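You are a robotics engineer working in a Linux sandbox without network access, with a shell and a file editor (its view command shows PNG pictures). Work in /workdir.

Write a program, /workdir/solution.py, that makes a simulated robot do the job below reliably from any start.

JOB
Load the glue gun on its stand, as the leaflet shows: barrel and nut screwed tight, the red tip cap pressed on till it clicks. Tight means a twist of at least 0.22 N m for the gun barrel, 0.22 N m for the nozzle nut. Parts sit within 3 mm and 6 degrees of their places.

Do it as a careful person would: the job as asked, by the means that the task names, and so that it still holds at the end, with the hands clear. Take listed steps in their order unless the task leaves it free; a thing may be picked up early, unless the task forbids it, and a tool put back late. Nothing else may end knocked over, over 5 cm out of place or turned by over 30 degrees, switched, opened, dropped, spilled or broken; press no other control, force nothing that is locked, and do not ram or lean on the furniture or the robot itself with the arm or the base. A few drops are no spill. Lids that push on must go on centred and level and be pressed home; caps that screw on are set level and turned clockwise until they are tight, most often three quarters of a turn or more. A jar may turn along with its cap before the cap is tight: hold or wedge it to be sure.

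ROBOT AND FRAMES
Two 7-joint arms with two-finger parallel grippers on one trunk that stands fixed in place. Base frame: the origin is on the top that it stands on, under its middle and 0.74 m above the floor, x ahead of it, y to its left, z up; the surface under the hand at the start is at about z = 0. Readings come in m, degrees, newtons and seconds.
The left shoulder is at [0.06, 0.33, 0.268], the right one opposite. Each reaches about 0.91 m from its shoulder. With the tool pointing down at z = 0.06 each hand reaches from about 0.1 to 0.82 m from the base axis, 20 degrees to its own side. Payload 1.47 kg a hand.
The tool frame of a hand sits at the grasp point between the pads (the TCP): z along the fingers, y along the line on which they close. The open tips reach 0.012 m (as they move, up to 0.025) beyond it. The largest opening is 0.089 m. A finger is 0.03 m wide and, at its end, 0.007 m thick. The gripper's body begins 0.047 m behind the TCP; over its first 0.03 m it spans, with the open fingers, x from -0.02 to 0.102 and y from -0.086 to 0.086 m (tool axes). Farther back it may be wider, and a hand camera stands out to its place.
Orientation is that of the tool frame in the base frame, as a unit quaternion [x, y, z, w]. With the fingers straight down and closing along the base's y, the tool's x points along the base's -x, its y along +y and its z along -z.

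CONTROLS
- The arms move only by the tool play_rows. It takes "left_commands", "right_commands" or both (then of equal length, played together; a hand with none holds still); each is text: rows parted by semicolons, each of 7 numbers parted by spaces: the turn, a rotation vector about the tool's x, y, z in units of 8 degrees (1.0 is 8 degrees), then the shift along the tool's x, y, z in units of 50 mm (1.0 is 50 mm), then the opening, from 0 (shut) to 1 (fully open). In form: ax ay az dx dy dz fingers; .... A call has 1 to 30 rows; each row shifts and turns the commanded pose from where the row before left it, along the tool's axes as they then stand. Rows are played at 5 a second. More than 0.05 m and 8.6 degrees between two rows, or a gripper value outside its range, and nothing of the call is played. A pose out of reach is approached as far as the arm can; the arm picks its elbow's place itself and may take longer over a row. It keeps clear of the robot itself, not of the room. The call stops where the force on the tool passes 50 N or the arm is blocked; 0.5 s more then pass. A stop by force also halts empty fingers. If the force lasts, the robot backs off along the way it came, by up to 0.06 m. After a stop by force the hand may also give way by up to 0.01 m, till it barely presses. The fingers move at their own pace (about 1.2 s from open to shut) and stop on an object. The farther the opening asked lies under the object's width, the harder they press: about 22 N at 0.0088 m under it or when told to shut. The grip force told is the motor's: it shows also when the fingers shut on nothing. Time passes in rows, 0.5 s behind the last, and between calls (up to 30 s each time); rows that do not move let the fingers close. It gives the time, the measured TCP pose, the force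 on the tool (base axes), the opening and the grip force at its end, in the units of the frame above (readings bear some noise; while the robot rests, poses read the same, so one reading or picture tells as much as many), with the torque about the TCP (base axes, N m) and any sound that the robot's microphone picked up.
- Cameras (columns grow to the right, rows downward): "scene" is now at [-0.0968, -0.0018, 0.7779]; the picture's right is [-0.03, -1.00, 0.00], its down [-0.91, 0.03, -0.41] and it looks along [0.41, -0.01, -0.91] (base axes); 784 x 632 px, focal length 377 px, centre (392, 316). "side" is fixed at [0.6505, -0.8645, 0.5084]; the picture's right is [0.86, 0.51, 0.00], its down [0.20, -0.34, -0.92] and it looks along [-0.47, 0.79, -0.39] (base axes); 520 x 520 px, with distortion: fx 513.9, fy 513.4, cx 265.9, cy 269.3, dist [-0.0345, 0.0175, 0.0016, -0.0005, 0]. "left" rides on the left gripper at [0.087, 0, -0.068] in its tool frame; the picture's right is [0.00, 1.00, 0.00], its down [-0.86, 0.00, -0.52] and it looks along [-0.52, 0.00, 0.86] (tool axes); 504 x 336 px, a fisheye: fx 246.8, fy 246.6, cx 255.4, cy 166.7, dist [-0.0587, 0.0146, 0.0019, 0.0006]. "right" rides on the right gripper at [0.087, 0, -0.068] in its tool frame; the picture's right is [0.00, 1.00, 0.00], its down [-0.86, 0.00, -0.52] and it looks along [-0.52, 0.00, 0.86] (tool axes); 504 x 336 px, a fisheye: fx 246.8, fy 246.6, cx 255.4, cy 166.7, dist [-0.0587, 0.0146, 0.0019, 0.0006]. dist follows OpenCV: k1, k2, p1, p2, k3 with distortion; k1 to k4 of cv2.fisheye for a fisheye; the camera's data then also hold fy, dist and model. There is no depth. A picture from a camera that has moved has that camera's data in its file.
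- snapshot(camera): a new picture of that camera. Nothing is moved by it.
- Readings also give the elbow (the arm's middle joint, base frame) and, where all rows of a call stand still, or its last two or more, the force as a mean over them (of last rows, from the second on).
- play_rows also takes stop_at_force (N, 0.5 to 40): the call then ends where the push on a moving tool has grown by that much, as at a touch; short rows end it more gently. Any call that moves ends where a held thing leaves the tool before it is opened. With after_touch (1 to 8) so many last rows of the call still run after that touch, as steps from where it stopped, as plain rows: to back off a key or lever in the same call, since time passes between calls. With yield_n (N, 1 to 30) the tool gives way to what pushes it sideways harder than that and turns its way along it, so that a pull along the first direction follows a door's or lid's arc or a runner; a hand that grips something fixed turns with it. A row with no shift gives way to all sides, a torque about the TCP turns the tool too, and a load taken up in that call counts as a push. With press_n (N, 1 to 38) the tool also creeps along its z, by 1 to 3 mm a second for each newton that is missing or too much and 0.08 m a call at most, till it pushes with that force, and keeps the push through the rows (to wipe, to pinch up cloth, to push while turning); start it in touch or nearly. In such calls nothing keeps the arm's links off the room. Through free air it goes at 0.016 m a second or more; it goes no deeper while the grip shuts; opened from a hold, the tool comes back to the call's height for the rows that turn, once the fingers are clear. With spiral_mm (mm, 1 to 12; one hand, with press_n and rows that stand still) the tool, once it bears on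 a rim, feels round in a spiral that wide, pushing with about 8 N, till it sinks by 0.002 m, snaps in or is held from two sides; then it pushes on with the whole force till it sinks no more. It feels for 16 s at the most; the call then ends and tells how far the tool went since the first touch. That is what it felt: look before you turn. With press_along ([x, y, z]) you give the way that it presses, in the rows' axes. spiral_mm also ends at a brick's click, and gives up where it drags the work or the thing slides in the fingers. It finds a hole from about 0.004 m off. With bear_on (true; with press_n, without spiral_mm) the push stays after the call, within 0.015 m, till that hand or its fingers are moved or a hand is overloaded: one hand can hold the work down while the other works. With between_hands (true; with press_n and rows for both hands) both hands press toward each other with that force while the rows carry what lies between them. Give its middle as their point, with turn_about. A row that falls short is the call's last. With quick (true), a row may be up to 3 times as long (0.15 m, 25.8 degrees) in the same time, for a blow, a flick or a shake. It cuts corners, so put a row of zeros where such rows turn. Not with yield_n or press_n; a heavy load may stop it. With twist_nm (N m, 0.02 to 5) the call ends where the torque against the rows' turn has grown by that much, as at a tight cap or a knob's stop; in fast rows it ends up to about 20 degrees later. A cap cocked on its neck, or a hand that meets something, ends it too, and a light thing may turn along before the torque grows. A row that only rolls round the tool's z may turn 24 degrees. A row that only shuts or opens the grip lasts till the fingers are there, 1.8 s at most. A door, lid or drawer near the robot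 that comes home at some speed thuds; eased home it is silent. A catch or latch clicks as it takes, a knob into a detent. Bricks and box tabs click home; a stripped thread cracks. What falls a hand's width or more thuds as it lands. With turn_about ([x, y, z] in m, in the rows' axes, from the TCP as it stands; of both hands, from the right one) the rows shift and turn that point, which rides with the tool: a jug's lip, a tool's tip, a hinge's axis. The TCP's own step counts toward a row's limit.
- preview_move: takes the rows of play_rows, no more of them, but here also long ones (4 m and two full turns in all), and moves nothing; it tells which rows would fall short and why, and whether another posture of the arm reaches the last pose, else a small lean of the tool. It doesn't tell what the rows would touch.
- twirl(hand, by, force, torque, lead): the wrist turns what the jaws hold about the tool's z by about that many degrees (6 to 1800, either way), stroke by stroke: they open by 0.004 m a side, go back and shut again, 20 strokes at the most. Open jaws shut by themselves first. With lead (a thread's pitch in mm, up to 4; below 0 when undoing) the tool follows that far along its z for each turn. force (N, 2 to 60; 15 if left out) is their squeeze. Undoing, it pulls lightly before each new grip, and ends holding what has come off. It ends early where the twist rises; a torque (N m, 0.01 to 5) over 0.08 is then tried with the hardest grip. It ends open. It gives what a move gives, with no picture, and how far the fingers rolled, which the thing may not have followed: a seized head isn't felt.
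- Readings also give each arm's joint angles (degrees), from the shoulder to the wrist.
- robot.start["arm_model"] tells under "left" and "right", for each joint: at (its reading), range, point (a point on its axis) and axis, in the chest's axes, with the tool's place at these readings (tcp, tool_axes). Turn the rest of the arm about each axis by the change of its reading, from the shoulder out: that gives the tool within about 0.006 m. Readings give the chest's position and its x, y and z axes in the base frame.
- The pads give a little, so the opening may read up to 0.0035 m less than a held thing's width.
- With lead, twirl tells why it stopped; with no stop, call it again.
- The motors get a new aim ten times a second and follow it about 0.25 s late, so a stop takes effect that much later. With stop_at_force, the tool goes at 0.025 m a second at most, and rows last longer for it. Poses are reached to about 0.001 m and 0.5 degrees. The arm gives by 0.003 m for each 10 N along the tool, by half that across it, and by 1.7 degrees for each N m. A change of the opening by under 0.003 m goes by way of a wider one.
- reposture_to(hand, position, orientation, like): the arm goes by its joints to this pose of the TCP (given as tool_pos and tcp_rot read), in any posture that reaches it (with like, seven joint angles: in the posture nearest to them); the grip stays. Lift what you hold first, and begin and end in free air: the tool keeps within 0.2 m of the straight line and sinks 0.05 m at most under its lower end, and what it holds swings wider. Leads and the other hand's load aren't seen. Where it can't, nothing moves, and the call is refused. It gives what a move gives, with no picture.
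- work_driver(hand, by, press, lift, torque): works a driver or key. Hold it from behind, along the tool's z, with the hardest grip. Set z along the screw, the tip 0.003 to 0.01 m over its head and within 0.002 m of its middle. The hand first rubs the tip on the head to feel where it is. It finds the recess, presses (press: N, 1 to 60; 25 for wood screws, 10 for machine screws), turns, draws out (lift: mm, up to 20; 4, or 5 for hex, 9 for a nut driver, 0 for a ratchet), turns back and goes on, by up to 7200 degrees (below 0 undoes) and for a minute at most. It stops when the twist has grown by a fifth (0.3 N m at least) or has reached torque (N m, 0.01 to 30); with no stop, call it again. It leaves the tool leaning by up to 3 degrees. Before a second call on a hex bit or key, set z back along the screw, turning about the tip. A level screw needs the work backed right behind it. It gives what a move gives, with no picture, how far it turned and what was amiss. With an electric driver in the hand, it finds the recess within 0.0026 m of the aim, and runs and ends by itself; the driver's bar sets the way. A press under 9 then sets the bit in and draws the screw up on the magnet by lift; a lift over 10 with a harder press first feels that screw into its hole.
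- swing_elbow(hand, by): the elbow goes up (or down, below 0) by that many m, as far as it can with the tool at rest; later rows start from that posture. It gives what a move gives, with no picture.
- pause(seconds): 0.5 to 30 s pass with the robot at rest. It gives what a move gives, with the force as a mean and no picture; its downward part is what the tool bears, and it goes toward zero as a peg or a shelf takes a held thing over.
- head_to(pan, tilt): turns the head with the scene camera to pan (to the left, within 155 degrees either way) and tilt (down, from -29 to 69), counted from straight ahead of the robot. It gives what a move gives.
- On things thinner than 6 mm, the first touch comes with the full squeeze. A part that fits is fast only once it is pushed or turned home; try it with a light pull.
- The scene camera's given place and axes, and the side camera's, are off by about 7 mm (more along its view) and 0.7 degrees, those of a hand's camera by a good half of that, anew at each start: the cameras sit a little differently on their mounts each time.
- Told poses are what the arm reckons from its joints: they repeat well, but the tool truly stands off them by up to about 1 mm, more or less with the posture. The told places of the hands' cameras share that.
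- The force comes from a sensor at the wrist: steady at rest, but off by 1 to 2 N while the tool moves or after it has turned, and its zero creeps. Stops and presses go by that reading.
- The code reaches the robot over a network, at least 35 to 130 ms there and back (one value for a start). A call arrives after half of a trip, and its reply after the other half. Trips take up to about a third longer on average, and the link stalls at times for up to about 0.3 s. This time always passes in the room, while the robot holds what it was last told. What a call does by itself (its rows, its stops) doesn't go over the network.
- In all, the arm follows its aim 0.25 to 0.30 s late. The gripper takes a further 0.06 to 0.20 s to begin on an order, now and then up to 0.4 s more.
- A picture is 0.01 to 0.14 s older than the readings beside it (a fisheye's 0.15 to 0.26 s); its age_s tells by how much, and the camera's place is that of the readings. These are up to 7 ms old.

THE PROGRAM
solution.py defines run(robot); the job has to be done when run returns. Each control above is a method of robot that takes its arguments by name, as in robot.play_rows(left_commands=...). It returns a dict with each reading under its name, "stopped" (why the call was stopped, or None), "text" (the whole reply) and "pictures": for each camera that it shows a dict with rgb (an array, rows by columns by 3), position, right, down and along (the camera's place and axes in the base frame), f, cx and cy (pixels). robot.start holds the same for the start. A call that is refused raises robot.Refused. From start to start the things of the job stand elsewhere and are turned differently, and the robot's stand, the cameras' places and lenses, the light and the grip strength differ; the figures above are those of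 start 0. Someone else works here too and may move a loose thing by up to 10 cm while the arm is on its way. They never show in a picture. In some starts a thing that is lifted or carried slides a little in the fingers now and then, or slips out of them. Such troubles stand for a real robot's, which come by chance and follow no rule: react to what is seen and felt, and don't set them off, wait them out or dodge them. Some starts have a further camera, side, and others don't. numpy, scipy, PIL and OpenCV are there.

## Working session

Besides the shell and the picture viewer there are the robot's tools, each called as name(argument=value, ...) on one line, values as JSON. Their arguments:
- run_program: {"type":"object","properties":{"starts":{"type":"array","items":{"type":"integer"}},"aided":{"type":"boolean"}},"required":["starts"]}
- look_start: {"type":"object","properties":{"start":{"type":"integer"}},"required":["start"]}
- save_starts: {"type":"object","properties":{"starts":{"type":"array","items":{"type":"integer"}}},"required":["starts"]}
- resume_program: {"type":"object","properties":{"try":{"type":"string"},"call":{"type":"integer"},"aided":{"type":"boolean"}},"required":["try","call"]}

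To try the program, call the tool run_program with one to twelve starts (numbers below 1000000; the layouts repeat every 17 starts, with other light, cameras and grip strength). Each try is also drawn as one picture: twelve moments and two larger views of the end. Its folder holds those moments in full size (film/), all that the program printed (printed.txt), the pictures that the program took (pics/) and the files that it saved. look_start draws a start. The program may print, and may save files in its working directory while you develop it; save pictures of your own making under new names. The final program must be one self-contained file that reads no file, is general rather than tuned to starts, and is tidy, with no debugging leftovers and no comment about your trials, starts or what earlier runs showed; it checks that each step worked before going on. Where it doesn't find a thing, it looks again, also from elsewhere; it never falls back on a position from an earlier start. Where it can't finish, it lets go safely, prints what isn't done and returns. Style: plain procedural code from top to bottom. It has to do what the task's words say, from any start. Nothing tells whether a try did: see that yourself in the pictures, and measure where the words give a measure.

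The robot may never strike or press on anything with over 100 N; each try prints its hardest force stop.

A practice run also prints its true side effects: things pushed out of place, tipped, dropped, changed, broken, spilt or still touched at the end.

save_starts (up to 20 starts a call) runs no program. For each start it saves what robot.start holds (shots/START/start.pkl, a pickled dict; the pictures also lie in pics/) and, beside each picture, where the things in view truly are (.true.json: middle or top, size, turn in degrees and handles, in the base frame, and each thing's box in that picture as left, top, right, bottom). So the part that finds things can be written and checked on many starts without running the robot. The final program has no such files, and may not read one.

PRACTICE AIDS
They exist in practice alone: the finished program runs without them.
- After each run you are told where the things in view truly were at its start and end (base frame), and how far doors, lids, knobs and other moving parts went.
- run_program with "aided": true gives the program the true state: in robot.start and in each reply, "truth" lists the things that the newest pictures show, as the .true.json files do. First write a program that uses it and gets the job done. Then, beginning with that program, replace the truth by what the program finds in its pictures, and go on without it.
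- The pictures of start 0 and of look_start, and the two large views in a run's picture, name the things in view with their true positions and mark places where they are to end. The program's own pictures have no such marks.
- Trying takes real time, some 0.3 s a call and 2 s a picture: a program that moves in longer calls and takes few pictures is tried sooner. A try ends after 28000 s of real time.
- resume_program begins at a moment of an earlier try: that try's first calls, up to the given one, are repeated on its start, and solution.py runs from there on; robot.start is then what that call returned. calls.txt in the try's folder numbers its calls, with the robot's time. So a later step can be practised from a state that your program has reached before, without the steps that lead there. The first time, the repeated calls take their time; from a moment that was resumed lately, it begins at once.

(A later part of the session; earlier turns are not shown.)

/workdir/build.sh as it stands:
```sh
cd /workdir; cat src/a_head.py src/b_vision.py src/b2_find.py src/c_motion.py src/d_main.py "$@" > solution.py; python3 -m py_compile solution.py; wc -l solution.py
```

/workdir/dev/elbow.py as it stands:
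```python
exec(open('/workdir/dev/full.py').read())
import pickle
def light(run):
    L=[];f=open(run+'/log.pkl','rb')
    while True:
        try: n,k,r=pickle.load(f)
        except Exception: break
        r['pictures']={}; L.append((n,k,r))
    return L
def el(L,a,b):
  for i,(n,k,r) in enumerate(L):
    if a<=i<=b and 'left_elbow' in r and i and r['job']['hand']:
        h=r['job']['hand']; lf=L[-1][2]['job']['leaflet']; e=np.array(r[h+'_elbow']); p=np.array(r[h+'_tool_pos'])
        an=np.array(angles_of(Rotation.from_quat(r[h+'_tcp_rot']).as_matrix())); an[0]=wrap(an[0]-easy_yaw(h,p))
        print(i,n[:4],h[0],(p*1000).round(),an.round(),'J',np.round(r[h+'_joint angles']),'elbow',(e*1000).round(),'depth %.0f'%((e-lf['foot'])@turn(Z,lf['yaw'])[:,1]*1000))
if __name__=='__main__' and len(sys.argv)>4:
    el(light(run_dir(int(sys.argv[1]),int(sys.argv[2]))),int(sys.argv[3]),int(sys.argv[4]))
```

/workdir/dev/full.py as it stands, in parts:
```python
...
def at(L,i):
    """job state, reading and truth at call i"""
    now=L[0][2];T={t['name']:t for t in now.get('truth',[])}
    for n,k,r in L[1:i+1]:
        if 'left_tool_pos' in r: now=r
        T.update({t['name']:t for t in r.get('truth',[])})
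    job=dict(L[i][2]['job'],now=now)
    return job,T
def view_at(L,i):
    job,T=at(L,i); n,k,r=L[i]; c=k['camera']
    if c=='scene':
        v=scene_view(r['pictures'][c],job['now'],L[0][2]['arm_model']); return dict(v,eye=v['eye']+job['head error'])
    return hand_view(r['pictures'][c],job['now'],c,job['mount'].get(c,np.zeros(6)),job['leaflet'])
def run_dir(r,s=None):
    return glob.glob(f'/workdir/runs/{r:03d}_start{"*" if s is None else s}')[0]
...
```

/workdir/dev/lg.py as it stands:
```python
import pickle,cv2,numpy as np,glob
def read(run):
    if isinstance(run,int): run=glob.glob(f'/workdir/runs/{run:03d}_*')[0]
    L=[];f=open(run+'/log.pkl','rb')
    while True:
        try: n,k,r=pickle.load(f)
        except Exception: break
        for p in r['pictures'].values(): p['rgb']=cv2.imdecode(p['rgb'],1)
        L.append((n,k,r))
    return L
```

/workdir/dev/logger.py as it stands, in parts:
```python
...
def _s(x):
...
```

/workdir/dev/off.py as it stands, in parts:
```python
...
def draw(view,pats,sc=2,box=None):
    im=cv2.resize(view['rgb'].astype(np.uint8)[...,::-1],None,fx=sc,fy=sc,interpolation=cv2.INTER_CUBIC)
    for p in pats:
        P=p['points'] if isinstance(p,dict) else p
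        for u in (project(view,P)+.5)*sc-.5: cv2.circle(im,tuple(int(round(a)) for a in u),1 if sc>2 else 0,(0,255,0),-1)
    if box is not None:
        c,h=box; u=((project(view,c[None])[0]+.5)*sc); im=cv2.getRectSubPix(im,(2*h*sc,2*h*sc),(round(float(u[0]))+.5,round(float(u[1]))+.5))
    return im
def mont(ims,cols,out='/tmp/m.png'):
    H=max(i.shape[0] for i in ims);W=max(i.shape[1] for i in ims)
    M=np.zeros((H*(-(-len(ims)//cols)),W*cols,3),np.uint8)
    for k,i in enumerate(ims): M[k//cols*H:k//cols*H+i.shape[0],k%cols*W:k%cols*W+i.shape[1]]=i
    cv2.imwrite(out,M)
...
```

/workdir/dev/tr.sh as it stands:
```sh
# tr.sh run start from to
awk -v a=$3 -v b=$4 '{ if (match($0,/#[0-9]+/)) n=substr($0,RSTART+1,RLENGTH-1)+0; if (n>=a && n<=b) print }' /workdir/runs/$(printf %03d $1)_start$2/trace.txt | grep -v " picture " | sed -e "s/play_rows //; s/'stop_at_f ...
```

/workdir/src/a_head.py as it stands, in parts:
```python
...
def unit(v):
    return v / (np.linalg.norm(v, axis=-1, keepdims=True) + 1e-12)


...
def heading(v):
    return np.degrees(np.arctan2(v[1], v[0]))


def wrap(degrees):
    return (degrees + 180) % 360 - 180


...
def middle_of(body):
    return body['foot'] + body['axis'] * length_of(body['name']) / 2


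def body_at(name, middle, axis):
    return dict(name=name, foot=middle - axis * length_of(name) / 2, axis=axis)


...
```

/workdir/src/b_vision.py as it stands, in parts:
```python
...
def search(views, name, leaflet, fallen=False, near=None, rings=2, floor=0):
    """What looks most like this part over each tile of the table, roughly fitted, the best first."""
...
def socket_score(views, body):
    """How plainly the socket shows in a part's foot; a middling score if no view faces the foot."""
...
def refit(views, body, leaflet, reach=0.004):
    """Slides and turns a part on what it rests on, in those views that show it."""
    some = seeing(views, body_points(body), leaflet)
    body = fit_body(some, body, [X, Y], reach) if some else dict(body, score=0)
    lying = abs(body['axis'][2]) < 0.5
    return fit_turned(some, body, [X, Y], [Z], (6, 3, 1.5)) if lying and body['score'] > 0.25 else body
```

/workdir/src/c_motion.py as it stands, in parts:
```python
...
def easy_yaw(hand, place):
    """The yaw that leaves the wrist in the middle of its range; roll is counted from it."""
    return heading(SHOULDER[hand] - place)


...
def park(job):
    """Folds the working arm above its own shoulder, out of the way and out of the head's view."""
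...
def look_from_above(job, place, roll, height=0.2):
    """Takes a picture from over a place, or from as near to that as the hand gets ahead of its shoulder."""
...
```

```bash
cd /workdir && cat dev/s.sh dev/logger.py; ls runs | tail -14; ls runs/032_start202 | head -20; wc runs/032_start202/printed.txt
```

```text
# short trace: s.sh run start from to
sh dev/tr.sh $1 $2 $3 $4 ${5:-165} | grep -v "settle\|SHORT\|check_hold\|lower_home\|sf: [45]}.* [0-9.]*$" | awk '{k=$3; if(k=="choose"){c=$0; next} if(c!=""){print c; c=""} print}' | sed 's/ t=[0-9]*//; s/  */ /g; s/bank -*0 //; s/\.[0-9]\([] ]\)/\1/g'


import pickle as _pickle, time as _time
_run = run
_NM={'disc':'pusher disc','cartridge':'short glue cartridge','barrel':'gun barrel','seal':'neck seal','nozzle':'bead nozzle','nut':'nozzle nut','cap':'tip cap'}
_T=open('trace.txt','w')
def _p(*a): print(*a,file=_T,flush=True)
def _s(x):
    if isinstance(x,dict):
        if 'robot' in x: return ''
        if 'rgb' in x: return 'view'
        if 'cost' in x: return '<%s %s roll %.0f pitch %.0f bank %.0f cost %.1f room %.0f %s>'%(x['hand'],_s(x['place']),wrap(angles_of(x['axes'])[0]-easy_yaw(x['hand'],x['place'])),*angles_of(x['axes'])[1:],x['cost'],x['room']*1000,'w%g p%g'%(x['grip']['width'],x['play']*1000) if 'grip' in x else '')
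        return '{'+' '.join(('' if k in('name','foot') else k+':')+_s(v) for k,v in x.items() if k!='grip' and not(k=='axis' and v[2]>.99999))+'}'
    if isinstance(x,np.ndarray): return '['+' '.join('%.1f'%(v*1000) for v in x.ravel())+']'
    if isinstance(x,(list,tuple)): return '('+','.join(_s(v) for v in x[:2])+('..%d'%len(x) if len(x)>2 else '')+')'
    if isinstance(x,(float,np.floating)): return '%.4g'%x
    return str(x)
class _Log:
    def __init__(s, robot):
        s._r = robot; s.start = robot.start; s.Refused = robot.Refused; s._f = open('log.pkl', 'wb'); s.n = 0; s.t=0
        s._put('start', {}, robot.start)
    def _put(s, n, k, r):
        r = dict(r); r['pictures'] = {c: dict(p, rgb=cv2.imencode('.png', p['rgb'])[1]) for c, p in r.get('pictures', {}).items()}
        if _G.get('job'): r['job']={a:b for a,b in _G['job'].items() if a not in('robot','now')}
        _pickle.dump((n, k, r), s._f); s._f.flush()
    def __getattr__(s, n):
        def call(**k):
            r = getattr(s._r, n)(**k); s._put(n, k, r); s.n += 1; s.t=r.get('time',s.t)
            h=_G['job']['hand']
            if n=='preview_move' and 'short' in r['text']: _p('    #%d'%s.n,r['text'][:170])
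            if n=='snapshot': _p('    #%d picture'%s.n,k['camera'])
            if h and (n=='swing_elbow' or 'out of reach' in r['text'] or r.get('stopped') or r.get('heard') or n=='twirl' or 'press_n' in k or 'stop_at_force' in k): _p('    #%d t=%.0f'%(s.n,s.t),n,{a:b for a,b in k.items() if 'comm' not in a},_s(np.array(r[h+'_tool_pos'])),'F',r[h+'_wrist_force'],'w',r[h+'_gripper_width'],r[h+'_grasp_force'],str(r['stopped'])[:90],'HEARD '+str(r['heard']) if 'heard' in r else '',r.get('fingers rolled',''),'OUT OF REACH'*('out of reach' in r['text']))
            return r
        return call
_G={}
def _wrap(n):
    f=globals()[n]
    def g(*a,**k):
        if isinstance(a[0],dict) and 'robot' in a[0]: _G['job']=a[0]
        t0=_time.process_time(); r=f(*a,**k); L=_G['log']; job=_G['job']
        if n=='try_step':
            if a[1] in job['fitted']: _p('#%d t=%.0f'%(L.n,L.t),'do_step ',a[1],'->')
        elif n!='select_hand' and not(n in('check_gun','mount_part') and r):
            _p('#%d t=%.0f'%(L.n,L.t),n,' '.join(_s(x) for x in a if not isinstance(x,list)),'->',_s(r),'| held '+_s(job['held']) if n in('take','check_hold') else '\n'.join(['']+[_s(job[q]) for q in('leaflet','rack','stand by','mount')]+[_s(b) for b in job['loose'].values()]) if n=='survey' else '','cpu %.0f'%(_time.process_time()-t0))
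        return r
    globals()[n]=g
for _n in 'select_hand survey settle inspect locate choose take check_hold put_down lower_home screw_tight height_on_gun check_gun mount_part try_step'.split(): _wrap(_n)
def run(robot):
    _G['log']=_Log(robot)
    _run(_G['log'])
030_start195
031_start188
032_start194
032_start196
032_start197
032_start198
032_start199
032_start200
032_start201
032_start202
032_start203
032_start204
032_start211
032_start212
calls.txt
film
film.png
log.pkl
pics
printed.txt
solution.py
trace.txt
  5  37 190 runs/032_start202/printed.txt
```

```bash
cd /workdir && sh dev/s.sh 32 202 230 700 | grep -v "picture" | cut -c1-200 | head -90
```

```text
#232 take nut -> True | held {nut [1 0 30] axis:[0 0 -1000] score:1.35} cpu 11
#233 choose -> <right [280 -115 163] roll -0 pitch 0 cost 0 room 109 >
 #236 {sf: 3} [280 -115 249] F [-0.1, 0.2, -0] w 0.0329 21.0
 #237 {sf: 3} [279 -115 169] F [0.5, -0.2, 0] w 0.0329 21.1
 #238 {sf: 3} [279 -115 169] F [0.0, -0.2, -0] w 0.0329 21.2
 #239 twirl {'hand': 'right', 'by': 900, 'force': 20, 'torque': 0.3, 'lead': 2} [281 -114 168] F [-0.3, -0.3, -0] w 0.0493 0 None 900 
 #240 twirl {'hand': 'right', 'by': 900, 'force': 20, 'torque': 0.3, 'lead': 2} [281 -114 168] F [-0.4, 0.1, -0] w 0.0493 0 the twist at the wrist
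 #241 twirl {'hand': 'right', 'by': 60, 'force': 20, 'torque': 0.4, 'lead': 2} [281 -114 168] F [-0.3, -0.1, 0] w 0.0493 0 the twist at the wrist 
#241 screw_tight -> True
#244 height_on_gun nut -> -8.889e-05
#244 do_step nut ->
#249 choose -> <right [529 -347 28] roll -38 pitch 0 cost 0 room 53 w13 p7>
#256 take cap -> True | held {cap [0 0 27] axis:[1 -0 -1000] score:0.9173}
#257 choose -> <right [281 -115 230] roll 0 pitch 0 cost 0 room 163 >
 #258 {} [465 -285 48] F [-0.2, 0.2, 0] w 0 16 8 (right hand): the held thing left the tool; the commanded pose is now the 
#277 inspect cap [540 -356 6] False -> {cap [548 -362 6] axis:[-766 642 0] score:0.9333}
#277 inspect cap [465 -285 48] -> {cap [548 -362 6] axis:[-766 642 0] score:0.9333} cpu 10
#277 locate cap [465 -285 48] -> None cpu 10
#282 choose -> <right [527 -346 26] roll -37 pitch -60 cost 16 room 15 w13 p16.8>
#289 take cap -> True | held {cap [-2 0 33] axis:[-498 -0 -866] score:0.8961}
#290 choose -> <right [390 -324 29] roll -0 pitch 30 cost 3 room 26 >
 #292 {sf: 3} [390 -324 29] F [0.0, -0.2, 0] w 0.0136 20 16 (right hand): TOUCH
#294 put_down -> [371 -324 10]
 #295 swing_elbow {'hand': 'right', 'by': 0.1} [390 -324 60] F [0.0, -0.3, 0] w 0.028 0 None OUT OF REACH
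 #300 swing_elbow {'hand': 'right', 'by': 0.1} [371 -324 160] F [0.3, 0.3, 0] w 0.0889 0 None OUT OF REACH
 #304 swing_elbow {'hand': 'right', 'by': 0.1} [371 -324 160] F [0.3, 0.6, 0] w 0.0889 0 None OUT OF REACH
#307 inspect cap [371 -324 10] -> {cap [371 -324 19] axis:[-0 -0 -1000] score:0.9968}
#307 locate cap [371 -324 10] ->
#308 choose -> <right [375 -324 30] roll -1 pitch 25 cost 35 room 37 w13 p16.8>
 #312 swing_elbow {'hand': 'right', 'by': 0.1} [371 -324 200] F [0.3, 0.4, 0] w 0.0889 0 None OUT OF REACH
#313 choose -> <right [374 -324 30] roll -1 pitch 25 cost 35 room 37 w13 p16.8>
#320 take cap -> True | held {cap [1 0 10] axis:[423 -0 905] score:1.031} cpu 10
 #321 swing_elbow {'hand': 'right', 'by': 0.1} [373 -324 29] F [-0.2, 0.0, -0] w 0.0136 20 None OUT OF REACH
#323 choose -> <right [402 -344 24] roll 93 pitch -65 cost 15 room 4 >
 #325 {sf: 3} [402 -344 24] F [0.2, -0.1, 0] w 0.0136 21 16 (right hand): TOUCH
#327 put_down -> [401 -324 21]
 #333 swing_elbow {'hand': 'right', 'by': 0.1} [401 -324 159] F [0.2, -0.2, -0] w 0.0889 0 None OUT OF REACH
 #337 swing_elbow {'hand': 'right', 'by': 0.1} [402 -325 159] F [-0.2, -0.1, -0] w 0.0889 0 None OUT OF REACH
#340 inspect cap [401 -324 21] -> {cap [400 -340 6] axis:[43 999 -0] score:0.9668}
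#340 locate cap [401 -324 21] ->
#347 choose -> <right [401 -324 30] roll 86 pitch 25 cost 24 room 22 w13 p16.8>
#354 take cap -> True | held {cap [-5 0 27] axis:[906 -0 -421] score:0.806}
 #355 swing_elbow {'hand': 'right', 'by': 0.1} [400 -325 29] F [-0.2, 0.3, 0] w 0.0136 20 None OUT OF REACH
#356 choose -> <right [401 -302 24] roll -94 pitch -65 cost 12 room 4 >
 #357 {} [401 -312 53] F [-0.2, 0.4, -0] w 0 13 27 (right hand): the held thing left the tool; the commanded pose is now th 
#359 put_down -> [389 -312 32]
 #360 swing_elbow {'hand': 'right', 'by': 0.1} [401 -313 84] F [-0.2, -0.2, -0] w 0.028 0 None OUT OF REACH
 #366 swing_elbow {'hand': 'right', 'by': 0.1} [388 -312 159] F [0.1, 0.0, 0] w 0.0889 0 None OUT OF REACH
 #370 swing_elbow {'hand': 'right', 'by': 0.1} [389 -312 160] F [0.3, 0.2, 0] w 0.0889 0 None OUT OF REACH
 #378 swing_elbow {'hand': 'right', 'by': 0.1} [352 -290 159] F [0.0, 0.0, 0] w 0.0889 0 None OUT OF REACH
 #382 swing_elbow {'hand': 'right', 'by': 0.1} [352 -290 160] F [-0.1, -0.1, 0] w 0.0889 0 None OUT OF REACH
#385 inspect cap [351 -289 6] False -> {cap [360 -291 6] axis:[-991 130 0] score:0.9431}
#385 inspect cap [389 -312 32] -> {cap [360 -291 6] axis:[-991 130 0] score:0.9865} cpu 15
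#385 locate cap [389 -312 32] -> None cpu 15
#386 choose -> <right [349 -290 28] roll -15 pitch 10 cost 33 room 52 w13 p16.8>
 #390 swing_elbow {'hand': 'right', 'by': 0.1} [351 -289 200] F [0.0, 0.4, 0] w 0.0889 0.0
#391 choose -> <right [349 -290 28] roll -15 pitch 10 cost 33 room 52 w13 p16.8>
#398 take cap -> True | held {cap [16 0 19] axis:[-985 -0 171] score:0.9889}
 #399 swing_elbow {'hand': 'right', 'by': 0.1} [347 -290 28] F [0.0, 0.2, -0] w 0.014 21 None OUT OF REACH
#400 choose -> <right [340 -327 29] roll 61 pitch 10 cost 6 room 51 >
 #402 {sf: 3} [339 -326 29] F [-0.1, 0.1, 0] w 0.014 20 16 (right hand): TOUCH
#404 put_down -> [341 -323 6]
 #405 swing_elbow {'hand': 'right', 'by': 0.1} [339 -326 60] F [0.2, 0.1, 0] w 0.0283 0 None OUT OF REACH
 #410 swing_elbow {'hand': 'right', 'by': 0.1} [341 -324 160] F [0.0, 0.0, -0] w 0.0889 0 None OUT OF REACH
 #414 swing_elbow {'hand': 'right', 'by': 0.1} [341 -323 159] F [0.1, 0.0, 0] w 0.0889 0 None OUT OF REACH
#417 inspect cap [341 -323 6] -> {cap [349 -316 6] axis:[-477 -878 0] score:0.9549}
#417 locate cap [341 -323 6] ->
#420 choose -> <right [338 -338 29] roll 63 pitch -50 cost 29 room 32 w13 p16.8>
 #424 swing_elbow {'hand': 'right', 'by': 0.1} [344 -324 199] F [-0.3, -0.1, 0] w 0.0889 0 None OUT OF REACH
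#427 choose -> <right [337 -338 29] roll 62 pitch -50 cost 29 room 32 w13 p16.8>
#434 take cap -> True | held {cap [-0 0 33] axis:[-640 0 -768] score:1.162}
 #435 swing_elbow {'hand': 'right', 'by': 0.1} [336 -337 28] F [-0.1, 0.2, 0] w 0.0136 19 None OUT OF REACH
#436 choose -> <right [352 -306 29] roll 56 pitch 40 cost 10 room 4 >
 #438 {sf: 3} [351 -305 28] F [0.1, 0.3, 0] w 0.0136 20 17 (right hand): TOUCH
#440 put_down -> [341 -324 13]
 #441 swing_elbow {'hand': 'right', 'by': 0.1} [351 -305 59] F [-0.3, 0.1, -0] w 0.028 0.0
 #446 swing_elbow {'hand': 'right', 'by': 0.1} [340 -323 159] F [0.2, 0.2, -0] w 0.0886 0 None OUT OF REACH
 #450 swing_elbow {'hand': 'right', 'by': 0.1} [341 -323 159] F [0.2, 0.2, 0] w 0.0886 0 None OUT OF REACH
#453 inspect cap [341 -324 13] -> {cap [341 -323 19] axis:[-0 -0 -1000] score:1.052}
#453 locate cap [341 -324 13] ->
#454 choose -> <right [345 -324 30] roll -1 pitch 25 cost 35 room 37 w13 p16.8>
 #458 swing_elbow {'hand': 'right', 'by': 0.1} [340 -323 199] F [0.2, -0.1, 0] w 0.0886 0.0
#459 choose -> <right [344 -324 30] roll -1 pitch 25 cost 35 room 37 w13 p16.8>
#466 take cap -> True | held {cap [1 0 11] axis:[423 -0 905] score:1.103}
 #467 swing_elbow {'hand': 'right', 'by': 0.1} [343 -325 30] F [-0.3, 0.3, 0] w 0.0136 20 None OUT OF REACH
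#471 choose -> <right [331 -342 24] roll 64 pitch -65 cost 17 room 4 >
 #474 {sf: 3} [330 -342 24] F [0.2, -0.3, 0] w 0.0136 20 16 (right hand): TOUCH
#476 put_down -> [340 -324 21]
 #480 swing_elbow {'hand': 'right', 'by': 0.1} [340 -324 158] F [-0.5, -0.3, -0] w 0.0886 0 None OUT OF REACH
 #484 swing_elbow {'hand': 'right', 'by': 0.1} [340 -323 160] F [-0.4, -0.1, -0] w 0.0886 0 None OUT OF REACH
```

```bash
cd /workdir && cat dev/full.py; grep -n "def right_way_round" -B30 -A25 src/b_vision.py src/b2_find.py | cut -d- -f3- | head -90
```

```text
import sys,pickle,json,glob,os,time
sys.path.insert(0,'/workdir/dev')
exec(open('/workdir/dev/off.py').read())
for f in ('c_motion','d_main'):
    exec(compile(open(f'/workdir/src/{f}.py').read(),f'/workdir/src/{f}.py','exec'))
def at(L,i):
    """job state, reading and truth at call i"""
    now=L[0][2];T={t['name']:t for t in now.get('truth',[])}
    for n,k,r in L[1:i+1]:
        if 'left_tool_pos' in r: now=r
        T.update({t['name']:t for t in r.get('truth',[])})
    job=dict(L[i][2]['job'],now=now)
    return job,T
def view_at(L,i):
    job,T=at(L,i); n,k,r=L[i]; c=k['camera']
    if c=='scene':
        v=scene_view(r['pictures'][c],job['now'],L[0][2]['arm_model']); return dict(v,eye=v['eye']+job['head error'])
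    return hand_view(r['pictures'][c],job['now'],c,job['mount'].get(c,np.zeros(6)),job['leaflet'])
def run_dir(r,s=None):
    return glob.glob(f'/workdir/runs/{r:03d}_start{"*" if s is None else s}')[0]
_lg=open('/workdir/dev/logger.py').read(); exec(_lg[_lg.index('def _s'):_lg.index('class _Log')])
def show(job,b,n=3):
    t=time.time(); O=grasp_options(job,b); print(_s(b),len(O),'%.1fs'%(time.time()-t))
    for o in sorted(O,key=lambda o:o['cost'])[:n]: print('  ',_s(o),_s(dict(foot=(b['foot']-o['place'])@o['axes'])),'%.0f %d'%next_pitch(dict(b,axis=b['axis']@o['axes'],grip=o['grip'])))
    for tile in tiles_showing(views, SHAPES[name]['colour'], height, leaflet, near, rings):
        some = seeing(views, tile + grid([-0.02, 0, 0.02], [-0.02, 0, 0.02], [height]), leaflet, 0.3)
        poses = [dict(body, foot=body['foot'] + floor * Z) for body in resting_poses(name, tile, fallen) if some]
        found += ranked(fit_body(some, body, [X, Y], 0.55 * TILE, finest=0.003) for body in poses)[:4]
    return distinct(body for body in found if body['score'] > 0.15)


def distinct(bodies):
    """The best first, without those that repeat a better one."""
    kept = []
    for body in ranked(bodies):
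        alike = [other for other in kept if body['axis'] @ other['axis'] >= 0.7]
        if all(np.linalg.norm(middle_of(body) - middle_of(other)) > 0.008 for other in alike):
            kept.append(body)
    return kept


def socket_score(views, body):
    """How plainly the socket shows in a part's foot; a middling score if no view faces the foot."""
    first = unit(np.cross(body['axis'], X if abs(body['axis'][2]) > 0.5 else Z))
    spokes = np.array([turn(body['axis'], angle) @ first for angle in range(0, 360, 15)])
    rim = spokes * SHAPES[body['name']]['socket'] * MM
    facing = [view for view in views if unit(body['foot'] - view['eye']) @ body['axis'] > 0.2]

    def pattern_at(foot, eye):
        return dict(points=foot + rim, tangents=np.cross(spokes, body['axis']), colour='any')

    return fit(facing, pattern_at, body['foot'], [X, Y], MM, MM / 2, MM)[1] if facing else SEEN


src/b_vision.py:402:def right_way_round(views, body):
    """Turns a match end over end if the socket is in its other end."""
    if 'socket' not in SHAPES[body['name']]:
        return body
    turned = dict(body, **body_at(body['name'], middle_of(body), -body['axis']))
    return max(body, turned, key=lambda either: socket_score(views, either))


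def refit(views, body, leaflet, reach=0.004):
    """Slides and turns a part on what it rests on, in those views that show it."""
    some = seeing(views, body_points(body), leaflet)
    body = fit_body(some, body, [X, Y], reach) if some else dict(body, score=0)
    lying = abs(body['axis'][2]) < 0.5
    return fit_turned(some, body, [X, Y], [Z], (6, 3, 1.5)) if lying and body['score'] > 0.25 else body
```

```bash
cd /workdir && sh dev/s.sh 32 202 484 700 | grep -v "picture\|swing\|locate" | cut -c1-170 | head -60
```

```text
#487 inspect cap [340 -324 21] -> {cap [348 -316 6] axis:[-522 -852 0] score:0.9493}
#490 choose -> <right [336 -338 29] roll 60 pitch -50 cost 29 room 32 w13 p16.8>
#497 choose -> <right [335 -338 29] roll 60 pitch -50 cost 29 room 32 w13 p16.8>
#504 take cap -> True | held {cap [-1 0 33] axis:[-645 0 -763] score:1.329}
#506 choose -> <right [352 -305 29] roll 56 pitch 40 cost 15 room 3 >
 #508 {sf: 3} [351 -305 28] F [0.2, -0.1, 0] w 0.0136 20 17 (right hand): TOUCH
#510 put_down -> [340 -325 13]
#523 inspect cap [340 -325 13] -> {cap [338 -328 19] axis:[-0 -0 -1000] score:1.034}
#524 choose -> <right [341 -328 30] roll -0 pitch 25 cost 35 room 37 w13 p16.8>
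#529 choose -> <right [341 -328 30] roll -0 pitch 25 cost 35 room 37 w13 p16.8>
#536 take cap -> True | held {cap [1 0 11] axis:[425 -0 905] score:1.109}
#540 choose -> <right [331 -342 24] roll 64 pitch -65 cost 16 room 5 >
 #543 {sf: 3} [330 -341 24] F [0.1, -0.4, 0] w 0.0136 20 16 (right hand): TOUCH
#545 put_down -> [340 -323 21]
#556 inspect cap [340 -323 21] -> {cap [344 -314 6] axis:[-454 -891 0] score:0.9515}
#559 choose -> <right [333 -336 29] roll 64 pitch -50 cost 29 room 32 w13 p16.8>
#566 choose -> <right [333 -336 29] roll 66 pitch -50 cost 29 room 32 w13 p16.8>
#573 take cap -> True | held {cap [-0 0 32] axis:[-644 -0 -764] score:1.301}
#575 choose -> <right [352 -305 29] roll 56 pitch 40 cost 14 room 3 >
 #577 {sf: 3} [351 -305 29] F [-0.2, 0.1, 0] w 0.014 21 17 (right hand): TOUCH
#579 put_down -> [341 -324 13]
#592 inspect cap [341 -324 13] -> {cap [340 -323 19] axis:[-0 -0 -1000] score:1.009}
#593 choose -> <right [344 -323 30] roll -1 pitch 25 cost 35 room 37 w13 p16.8>
#598 choose -> <right [343 -324 30] roll -1 pitch 25 cost 35 room 37 w13 p16.8>
#605 take cap -> True | held {cap [1 0 11] axis:[419 0 907] score:1.173}
#610 choose -> <right [331 -342 24] roll 64 pitch -65 cost 18 room 4 >
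 #613 {sf: 3} [331 -342 24] F [0.4, -0.5, 0] w 0.014 21 16 (right hand): TOUCH
#615 put_down -> [341 -324 20]
#626 inspect cap [341 -324 20] -> {cap [345 -315 6] axis:[-477 -878 0] score:0.9547}
#629 choose -> <right [334 -337 29] roll 63 pitch -50 cost 29 room 32 w13 p16.8>
#636 choose -> <right [334 -338 29] roll 63 pitch -50 cost 29 room 32 w13 p16.8>
#643 take cap -> True | held {cap [0 0 33] axis:[-642 -0 -766] score:1.348}
#645 choose -> <right [401 -303 29] roll 86 pitch 40 cost 13 room 4 >
 #647 {sf: 3} [401 -302 48] F [0.0, 0.0, 0] w 0 15 2 (right hand): the held thing left the tool; the commanded pose is now the 
#649 put_down -> [402 -323 32]
#661 inspect cap [402 -323 32] -> {cap [394 -298 6] axis:[731 -682 -0] score:0.9301}
```

```bash
cd /workdir && cat dev/off.py | head -60; cat > /tmp/a.py <<'EOF'
exec(open('/workdir/dev/full.py').read())
L=read(run_dir(32,202))
for i in (256,277,307,340,385,417,453,487,523):
    job,T=at(L,i)
    print(i,{k:v for k,v in T['tip cap'].items() if k not in('box','name')})
EOF
OMP_NUM_THREADS=1 python3 /tmp/a.py
```

```text
import sys,pickle,json,glob,os,time
sys.path.insert(0,'/workdir/dev')
from lg import read
for f in ('a_head','b_vision','b2_find'):
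    if os.path.exists(f'/workdir/src/{f}.py'): exec(compile(open(f'/workdir/src/{f}.py').read(),f'/workdir/src/{f}.py','exec'))
np.set_printoptions(precision=2,suppress=True,linewidth=200)
cv2.setNumThreads(1)
NM={'disc':'pusher disc','cartridge':'short glue cartridge','barrel':'gun barrel','seal':'neck seal','nozzle':'bead nozzle','nut':'nozzle nut','cap':'tip cap'}
def shots(run):
    L=read(run if isinstance(run,int) else '/workdir/runs/'+run.split('/')[-1]); now=L[0][2]; out=[]; T={t['name']:t for t in now.get('truth',[])}
    for i,(n,k,r) in enumerate(L[1:],1):
        if 'left_tool_pos' in r: now=r
        T=dict(T,**{t['name']:t for t in r.get('truth',[])})
        if n=='snapshot': out.append(dict(i=i,cam=k['camera'],pic=r['pictures'][k['camera']],now=now,T=T))
    return L[0][2],out
def true_leaflet(T):
    t=T['leaflet']; return dict(yaw=t['yaw'],foot=at_height(t['centre'],0)-0.085*turn(Z,t['yaw'])[:,1])
def draw(view,pats,sc=2,box=None):
    im=cv2.resize(view['rgb'].astype(np.uint8)[...,::-1],None,fx=sc,fy=sc,interpolation=cv2.INTER_CUBIC)
    for p in pats:
        P=p['points'] if isinstance(p,dict) else p
        for u in (project(view,P)+.5)*sc-.5: cv2.circle(im,tuple(int(round(a)) for a in u),1 if sc>2 else 0,(0,255,0),-1)
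    if box is not None:
        c,h=box; u=((project(view,c[None])[0]+.5)*sc); im=cv2.getRectSubPix(im,(2*h*sc,2*h*sc),(round(float(u[0]))+.5,round(float(u[1]))+.5))
    return im
def mont(ims,cols,out='/tmp/m.png'):
    H=max(i.shape[0] for i in ims);W=max(i.shape[1] for i in ims)
    M=np.zeros((H*(-(-len(ims)//cols)),W*cols,3),np.uint8)
    for k,i in enumerate(ims): M[k//cols*H:k//cols*H+i.shape[0],k%cols*W:k%cols*W+i.shape[1]]=i
    cv2.imwrite(out,M)
RUNS=sorted(os.path.basename(r) for r in glob.glob('/workdir/runs/00[89]_start*'))
def closeups(n,runs=RUNS):
  for run in runs:
    st,S=shots(run); L=true_leaflet(S[-1]['T']); M,G=pickle.load(open(f'/workdir/runs/{run}/cal.pkl','rb'))
    for s in S[11:]:
        h=s['cam']; t=s['T'].get(NM[n])
        if t and np.linalg.norm((np.array(t['centre'])-s['now'][h+'_tool_pos'])[:2])<0.01:
            yield run,hand_view(s['pic'],s['now'],h,M[h],L),t,dict(name=n,foot=at_height(t['centre'],t['foot_top_z'][0]),axis=Z)
256 {'centre': [0.529, -0.348, 0.01], 'size': [0.014, 0.014, 0.02], 'yaw': -134.0, 'tilt': 0, 'foot_top_z': [0.0, 0.02]}
277 {'centre': [0.541, -0.357, 0.007], 'size': [0.014, 0.014, 0.02], 'yaw': -130.0, 'tilt': 90, 'foot_top_z': [-0.001, 0.016]}
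307 {'centre': [0.372, -0.324, 0.01], 'size': [0.014, 0.014, 0.02], 'yaw': -74.0, 'tilt': 180, 'foot_top_z': [0.0, 0.02]}
340 {'centre': [0.401, -0.331, 0.007], 'size': [0.014, 0.014, 0.02], 'yaw': -2.0, 'tilt': 90, 'foot_top_z': [-0.001, 0.016]}
385 {'centre': [0.352, -0.29, 0.007], 'size': [0.014, 0.014, 0.02], 'yaw': -98.0, 'tilt': 90, 'foot_top_z': [0.0, 0.015]}
417 {'centre': [0.345, -0.325, 0.007], 'size': [0.014, 0.014, 0.02], 'yaw': -30.0, 'tilt': 90, 'foot_top_z': [0.0, 0.014]}
453 {'centre': [0.342, -0.324, 0.01], 'size': [0.014, 0.014, 0.02], 'yaw': -42.0, 'tilt': 180, 'foot_top_z': [0.0, 0.02]}
487 {'centre': [0.344, -0.325, 0.007], 'size': [0.014, 0.014, 0.02], 'yaw': -32.0, 'tilt': 90, 'foot_top_z': [-0.001, 0.015]}
523 {'centre': [0.339, -0.328, 0.01], 'size': [0.014, 0.014, 0.02], 'yaw': -17.0, 'tilt': 180, 'foot_top_z': [0.0, 0.02]}
```

```bash
cd /workdir && cat > /tmp/a.py <<'EOF'
exec(open('/workdir/dev/full.py').read())
L=read(run_dir(32,202))
ims=[]
for i in (277,340,385,417,487):
    idx=[j for j in range(i-14,i+1) if L[j][0]=='snapshot'][-3:]
    V=[view_at(L,j) for j in idx]
    job,T=at(L,i+1); b=job['loose']['cap']
    t=dict(b,**body_at('cap',middle_of(b),-b['axis']))
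    print(i,idx,_s(b),socket_score(V,b),socket_score(V,t),[round(float(unit(b['foot']-v['eye'])@b['axis']),2) for v in V],[round(float(socket_score([v],b)),2) for v in V],[round(float(socket_score([v],t)),2) for v in V])
    ims+=[draw(v,[b['foot'][None]],6,(middle_of(b),22)) for v in V]
mont(ims,6)
EOF
OMP_NUM_THREADS=1 python3 /tmp/a.py
```

```text
277 [271, 274, 277] {cap [548.4 -362.9 6.6] axis:[-766.0 642.8 0.0] score:0.9333} 0.8279437868016047 0.8209800927188483 [0.14, 0.27, -0.32] [0.5, 0.83, 0.5] [0.5, 0.5, 0.82]
340 [332, 336, 340] {cap [400.6 -340.1 6.6] axis:[43.6 999.0 -0.0] score:0.9668} 1.046513180341381 0.7822259922307004 [0.21, -0.09, -0.43] [1.05, 0.5, 0.5] [0.5, 0.5, 0.78]
385 [377, 381, 385] {cap [360.5 -291.3 6.6] axis:[-991.4 130.5 0.0] score:0.9865} 0.7663624251552638 0.5 [0.28, 0.34, -0.2] [0.86, 0.67, 0.5] [0.5, 0.5, 0.5]
417 [409, 413, 417] {cap [349.7 -316.3 6.6] axis:[-477.2 -878.8 0.0] score:0.9549} 0.9551879199147162 0.5 [-0.18, 0.15, 0.25] [0.5, 0.5, 0.96] [0.5, 0.5, 0.5]
487 [479, 483, 487] {cap [348.7 -316.5 6.6] axis:[-522.5 -852.6 0.0] score:0.9493} 1.0301038325057714 0.5 [-0.16, 0.17, 0.24] [0.5, 0.5, 1.03] [0.5, 0.5, 0.5]
```

View /tmp/m.png

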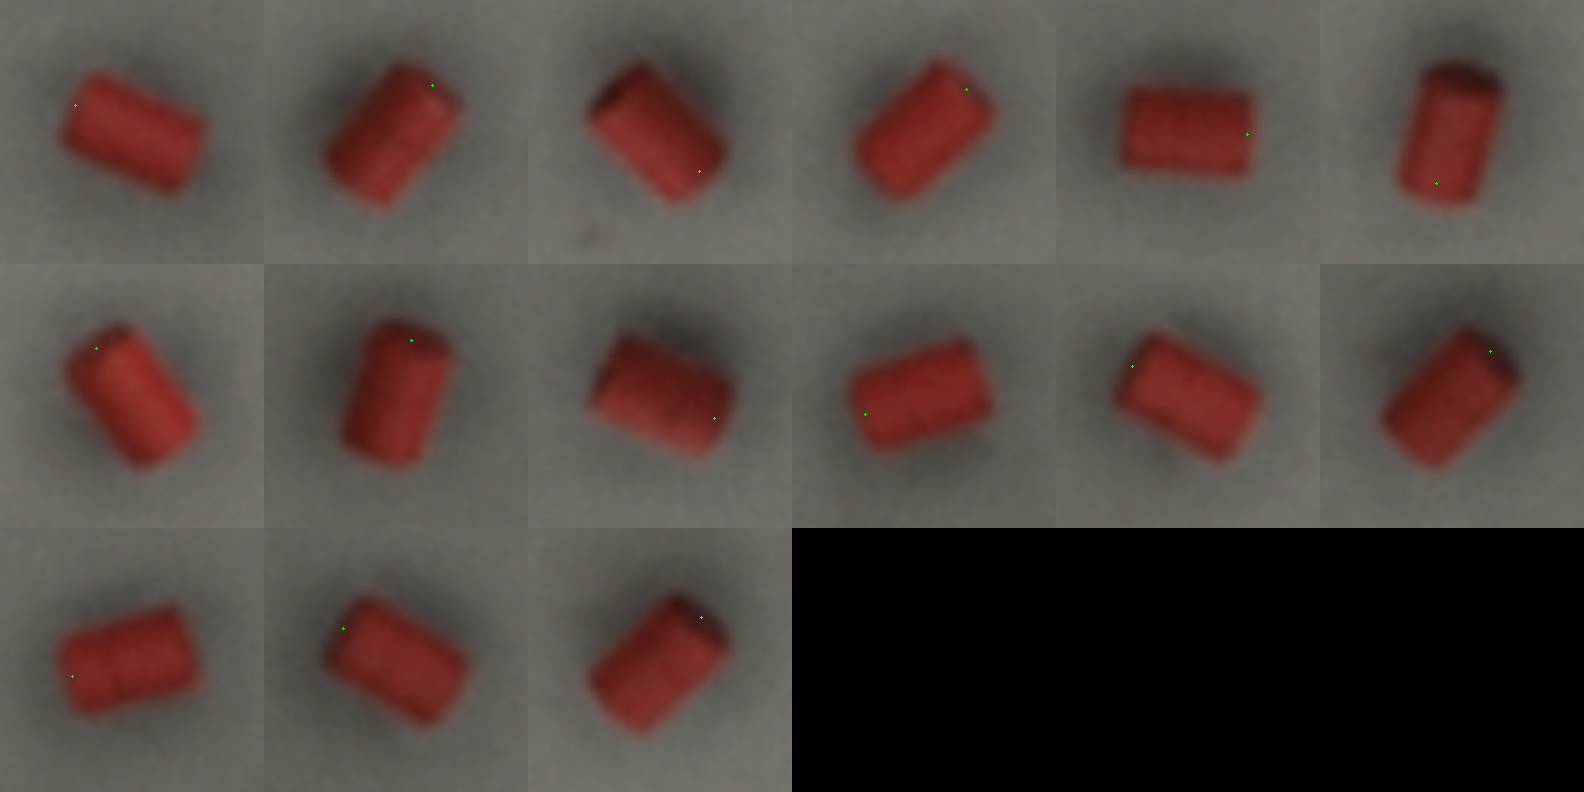

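```bash
cd /workdir && cat > /tmp/b.py <<'EOF'
import glob,re,collections
C=collections.Counter()
for f in sorted(glob.glob('/workdir/runs/0[23]*_start*/trace.txt')):
    last={};state={}
    for l in open(f):
        m=re.search(r'inspect\s+(\w+) .*-> \{\w+ \[[^\]]*\](?: axis:\[([^\]]*)\])? score',l)
        if m and m[1] in('cap','nut','disc'):
            z=float(m[2].split()[2]) if m[2] else 1000
            k='up' if z>500 else 'down' if z<-500 else 'lying'
            if state.get(m[1])=='put' and last.get(m[1])=='lying': C[m[1],k]+=1; (k=='down') and print(f.split('/')[3],l[:12],m[1])
            last[m[1]]=k; state[m[1]]=None; cur=m[1]
        if ' take ' in l: cur=l.split()[3]; slip=False
        if 'left the tool' in l: slip=True
        if 'put_down' in l and not slip: state[cur]='put'
print(C)
EOF
python3 /tmp/b.py; cat dev/mkresume.py; sed -n '/^def fit(/,/^def fit_turned/p' src/b_vision.py
```

```text
026_start167 #423 t=1081  cap
028_start187 #774 t=2371  cap
030_start193 #966 t=2355  cap
032_start202 #307 t=779 i cap
032_start202 #453 t=1013  cap
032_start202 #523 t=1124  cap
032_start202 #592 t=1234  cap
Counter({('cap', 'lying'): 9, ('cap', 'up'): 8, ('cap', 'down'): 7, ('disc', 'up'): 5, ('nut', 'up'): 3})
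# mkresume.py RUN START CALL code.py : solution.py continues with the job state of that call and runs trial(job)
import sys,base64,subprocess
_a=sys.argv[1:]; sys.argv=sys.argv[:1]
exec(open('/workdir/dev/elbow.py').read())
L=light(run_dir(int(_a[0]),int(_a[1]))); job=dict(L[int(_a[2])+1][2]['job'],opening=L[int(_a[2])][2]['job']['opening'])
code='''

import base64 as _b64
def _run(robot):
    job=_pickle.loads(_b64.b64decode(%r)); job.update(robot=robot,now=robot.start); _G['job']=job
    robot.start.setdefault('arm_model',%r)
    if job['hand']: job['aim']=np.round(measured_pose(job)[0],3),job['aim'][1]
    trial(job)
'''%(base64.b64encode(pickle.dumps(job)),L[0][2]['arm_model'])
open('/tmp/resume_tail.py','w').write(code+open(_a[3]).read())
subprocess.run('sh /workdir/build.sh dev/logger.py /tmp/resume_tail.py',shell=True)
def fit(views, pattern_at, foot, directions, reach, step, finest):
    """Slides a pattern along the directions, on ever finer grids. Gives its place and score."""
    while True:
        span = np.arange(-round(reach / step), round(reach / step) + 1) * step
        shifts = grid(*[span] * len(directions)) @ np.array(directions)
        scores = np.mean([match(view, pattern_at(foot, view['eye']), shifts) for view in views], axis=0)
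        foot = foot + shifts[scores.argmax()]
        if step <= finest:
            return foot, scores.max()
        reach, step = step, step / 3


def fit_body(views, body, directions, reach, finest=0.0002):
    pixel = min(np.linalg.norm(middle_of(body) - view['eye']) / view['focal'][0] for view in views)
    foot, score = fit(views, lambda foot, eye: body_pattern(dict(body, foot=foot), eye),
                      body['foot'], directions, reach, min(reach / 2, max(1.3 * pixel, reach / 15)), finest)
    return dict(body, foot=foot, score=score)


def best_of(candidates):
    return max(candidates, key=lambda candidate: candidate['score'], default=dict(score=0))


def ranked(candidates):
    return sorted(candidates, key=lambda candidate: -candidate['score'])


def fit_turned(views, body, directions, pivots, angles=(12, 6, 3, 1.5)):
```

```bash
cd /workdir && grep -n "locate *cap.*" runs/026_start167/trace.txt runs/032_start204/trace.txt runs/027_start*/trace.txt -B1 | grep "axis" | cut -c1-200; cat > /tmp/t1.py <<'EOF'
def trial(job):
    body = job['loose']['cap']
    for sign in (1, -1):
        way = sign * body['axis']
        roll = np.clip(wrap(heading(way) - easy_yaw(job['hand'], body['foot'])), -140, 140)
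        for back, h in ((0, 0.07), (0.04, 0.07), (0.02, 0.05), (0, 0.05)):
            look_from_above(job, middle_of(body) - back * way, roll, h)
    park(job)
EOF
OMP_NUM_THREADS=1 python3 dev/mkresume.py 32 202 417 /tmp/t1.py
```

```text
runs/026_start167/trace.txt-312-#398 t=1037 inspect  cap [390.4 -212.4 47.9] -> {cap [444.5 -227.9 6.6] axis:[-300.7 -953.7 0.0] score:0.9488}  cpu 9
runs/026_start167/trace.txt-332-#423 t=1081 inspect  cap [371.6 -324.2 11.1] -> {cap [371.8 -323.9 19.0] axis:[-0.0 -0.0 -1000.0] score:1.009}  cpu 8
runs/026_start167/trace.txt-352-#451 t=1140 inspect  cap [402.1 -325.2 20.8] -> {cap [396.8 -333.9 6.6] axis:[8.7 1000.0 0.0] score:0.972}  cpu 5
runs/032_start204/trace.txt-242-#303 t=811 inspect  cap [324.6 -213.1 90.3] -> {cap [371.4 -242.6 6.6] axis:[-998.6 -52.3 0.0] score:0.9377}  cpu 16
runs/032_start204/trace.txt-261-#329 t=858 inspect  cap [371.5 -325.2 6.7] -> {cap [376.1 -316.2 6.6] axis:[-477.2 -878.8 0.0] score:0.9496}  cpu 5
runs/032_start204/trace.txt-284-#358 t=907 inspect  cap [371.5 -324.8 23.3] -> {cap [371.4 -359.1 6.6] axis:[17.5 999.8 -0.0] score:0.9853}  cpu 8
1602 solution.py
```

resume_program(try="032_start202", call=417, aided=true)

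```text
start 202: the program ran to its end; ended at 1000 s after 35 calls; force stops 0; side effects: none; picture: runs/033_start202/film.png
truly, at the start (base frame, m): pusher disc middle [0.417, -0.05, 0.009], turned 93.0 degrees; short glue cartridge middle [0.315, 0.042, 0.051], turned 53.0 degrees; neck seal middle [0.495, -0.217, 0.019], turned -24.0 degrees; bead nozzle middle [0.416, -0.25, 0.034], turned 9.0 degrees; gun barrel middle [0.148, 0.038, 0.05], turned 30.0 degrees; nozzle nut middle [0.16, -0.174, 0.015], turned -75.0 degrees; tip cap middle [0.529, -0.348, 0.01], turned -134.0 degrees; leaflet middle [0.5, 0.104, 0.133], turned -45.0 degrees
truly, at the end (base frame, m): pusher disc middle [0.281, -0.115, 0.061], turned 147.0 degrees; short glue cartridge middle [0.281, -0.115, 0.103], turned -6.0 degrees; neck seal middle [0.281, -0.115, 0.144], turned -169.0 degrees; bead nozzle middle [0.281, -0.115, 0.181], turned 10.0 degrees; gun barrel middle [0.281, -0.115, 0.091], turned 34.0 degrees; nozzle nut middle [0.281, -0.115, 0.147], turned 48.0 degrees; tip cap middle [0.345, -0.325, 0.007], turned -30.0 degrees
```

```bash
cd /workdir && cat > dev/t_sock.py <<'EOF'
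exec(open('/workdir/dev/full.py').read())
ims=[]
for r in sys.argv[1:]:
    L=read(run_dir(int(r)))
    idx=[j for j in range(len(L)) if L[j][0]=='snapshot']
    V=[view_at(L,j) for j in idx]
    job,T=at(L,idx[0]); b=job['loose']['cap']
    b=refit(V,b,job['leaflet'])
    t=dict(b,**body_at('cap',middle_of(b),-b['axis']))
    for v in V:
        f=float(unit(b['foot']-v['eye'])@b['axis']); e=b if f>0 else t
        print(r,'%.2f'%float(unit(e['foot']-v['eye'])@b['axis']),_s(v['tcp']),'%.2f'%socket_score([v],e))
        ims.append(draw(v,[],5,(e['foot'],20)))
mont(ims,8)
EOF
OMP_NUM_THREADS=1 python3 dev/t_sock.py 33; sed -n '/^def match(/,/^def fit(/p' src/b_vision.py
```

```text
33 0.54 [344.5 -323.9 70.6] 0.65
33 0.70 [365.4 -289.1 69.9] 0.52
33 0.69 [354.4 -307.3 49.6] 0.38
33 0.61 [346.0 -325.1 49.7] 0.54
33 -0.24 [344.7 -324.4 69.9] 0.91
33 -0.51 [325.7 -360.1 69.7] 0.99
33 -0.42 [335.6 -342.2 51.3] 1.15
33 -0.26 [345.0 -325.0 50.5] 0.92
def match(view, pattern, shifts):
    """How well a pattern's edges and colour fit the picture at each of the shifts; about 1 where they do.

    Faint colours count for more. Grey is the table's colour too, so there it takes light and shade.
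    """
    points, colour = pattern['points'], pattern['colour']
    tu, tv = unit(project(view, points + pattern['tangents'] * MM) - project(view, points)).T
    weights = np.column_stack([tv * tv - tu * tu, -4 * tu * tv, tu * tu - tv * tv])
    found = sample(view['edges'], project(view, points + shifts[:, None]))
    edges = (found[..., :3] * weights).sum(axis=(1, 2)) / np.maximum(found[..., 3].sum(axis=1), 0.6 * len(points))
    if colour == 'any':
        return 2.2 * edges
    pixels = project(view, pattern['inside'] + shifts[:, None])
    in_sight = np.maximum(sample(view['free'], pixels).mean(axis=1), 0.6)
    inside = sample(view['colours'][colour], pixels).mean(axis=1) / in_sight
    if colour == 'grey':
        return 2.2 * edges * ramp(inside, 0.2, 0.7) * ramp(sample(view['light'], pixels).std(axis=1), 0.04, 0.11)
    around = sample(view['colours'][colour], project(view, pattern['around'] + shifts[:, None])).mean(axis=1)
    return (1.5 if colour in ('pale', 'cream') else 1) * edges * ramp(inside, 0, 0.6) + 0.4 * (inside - around)


def fit(views, pattern_at, foot, directions, reach, step, finest):
```

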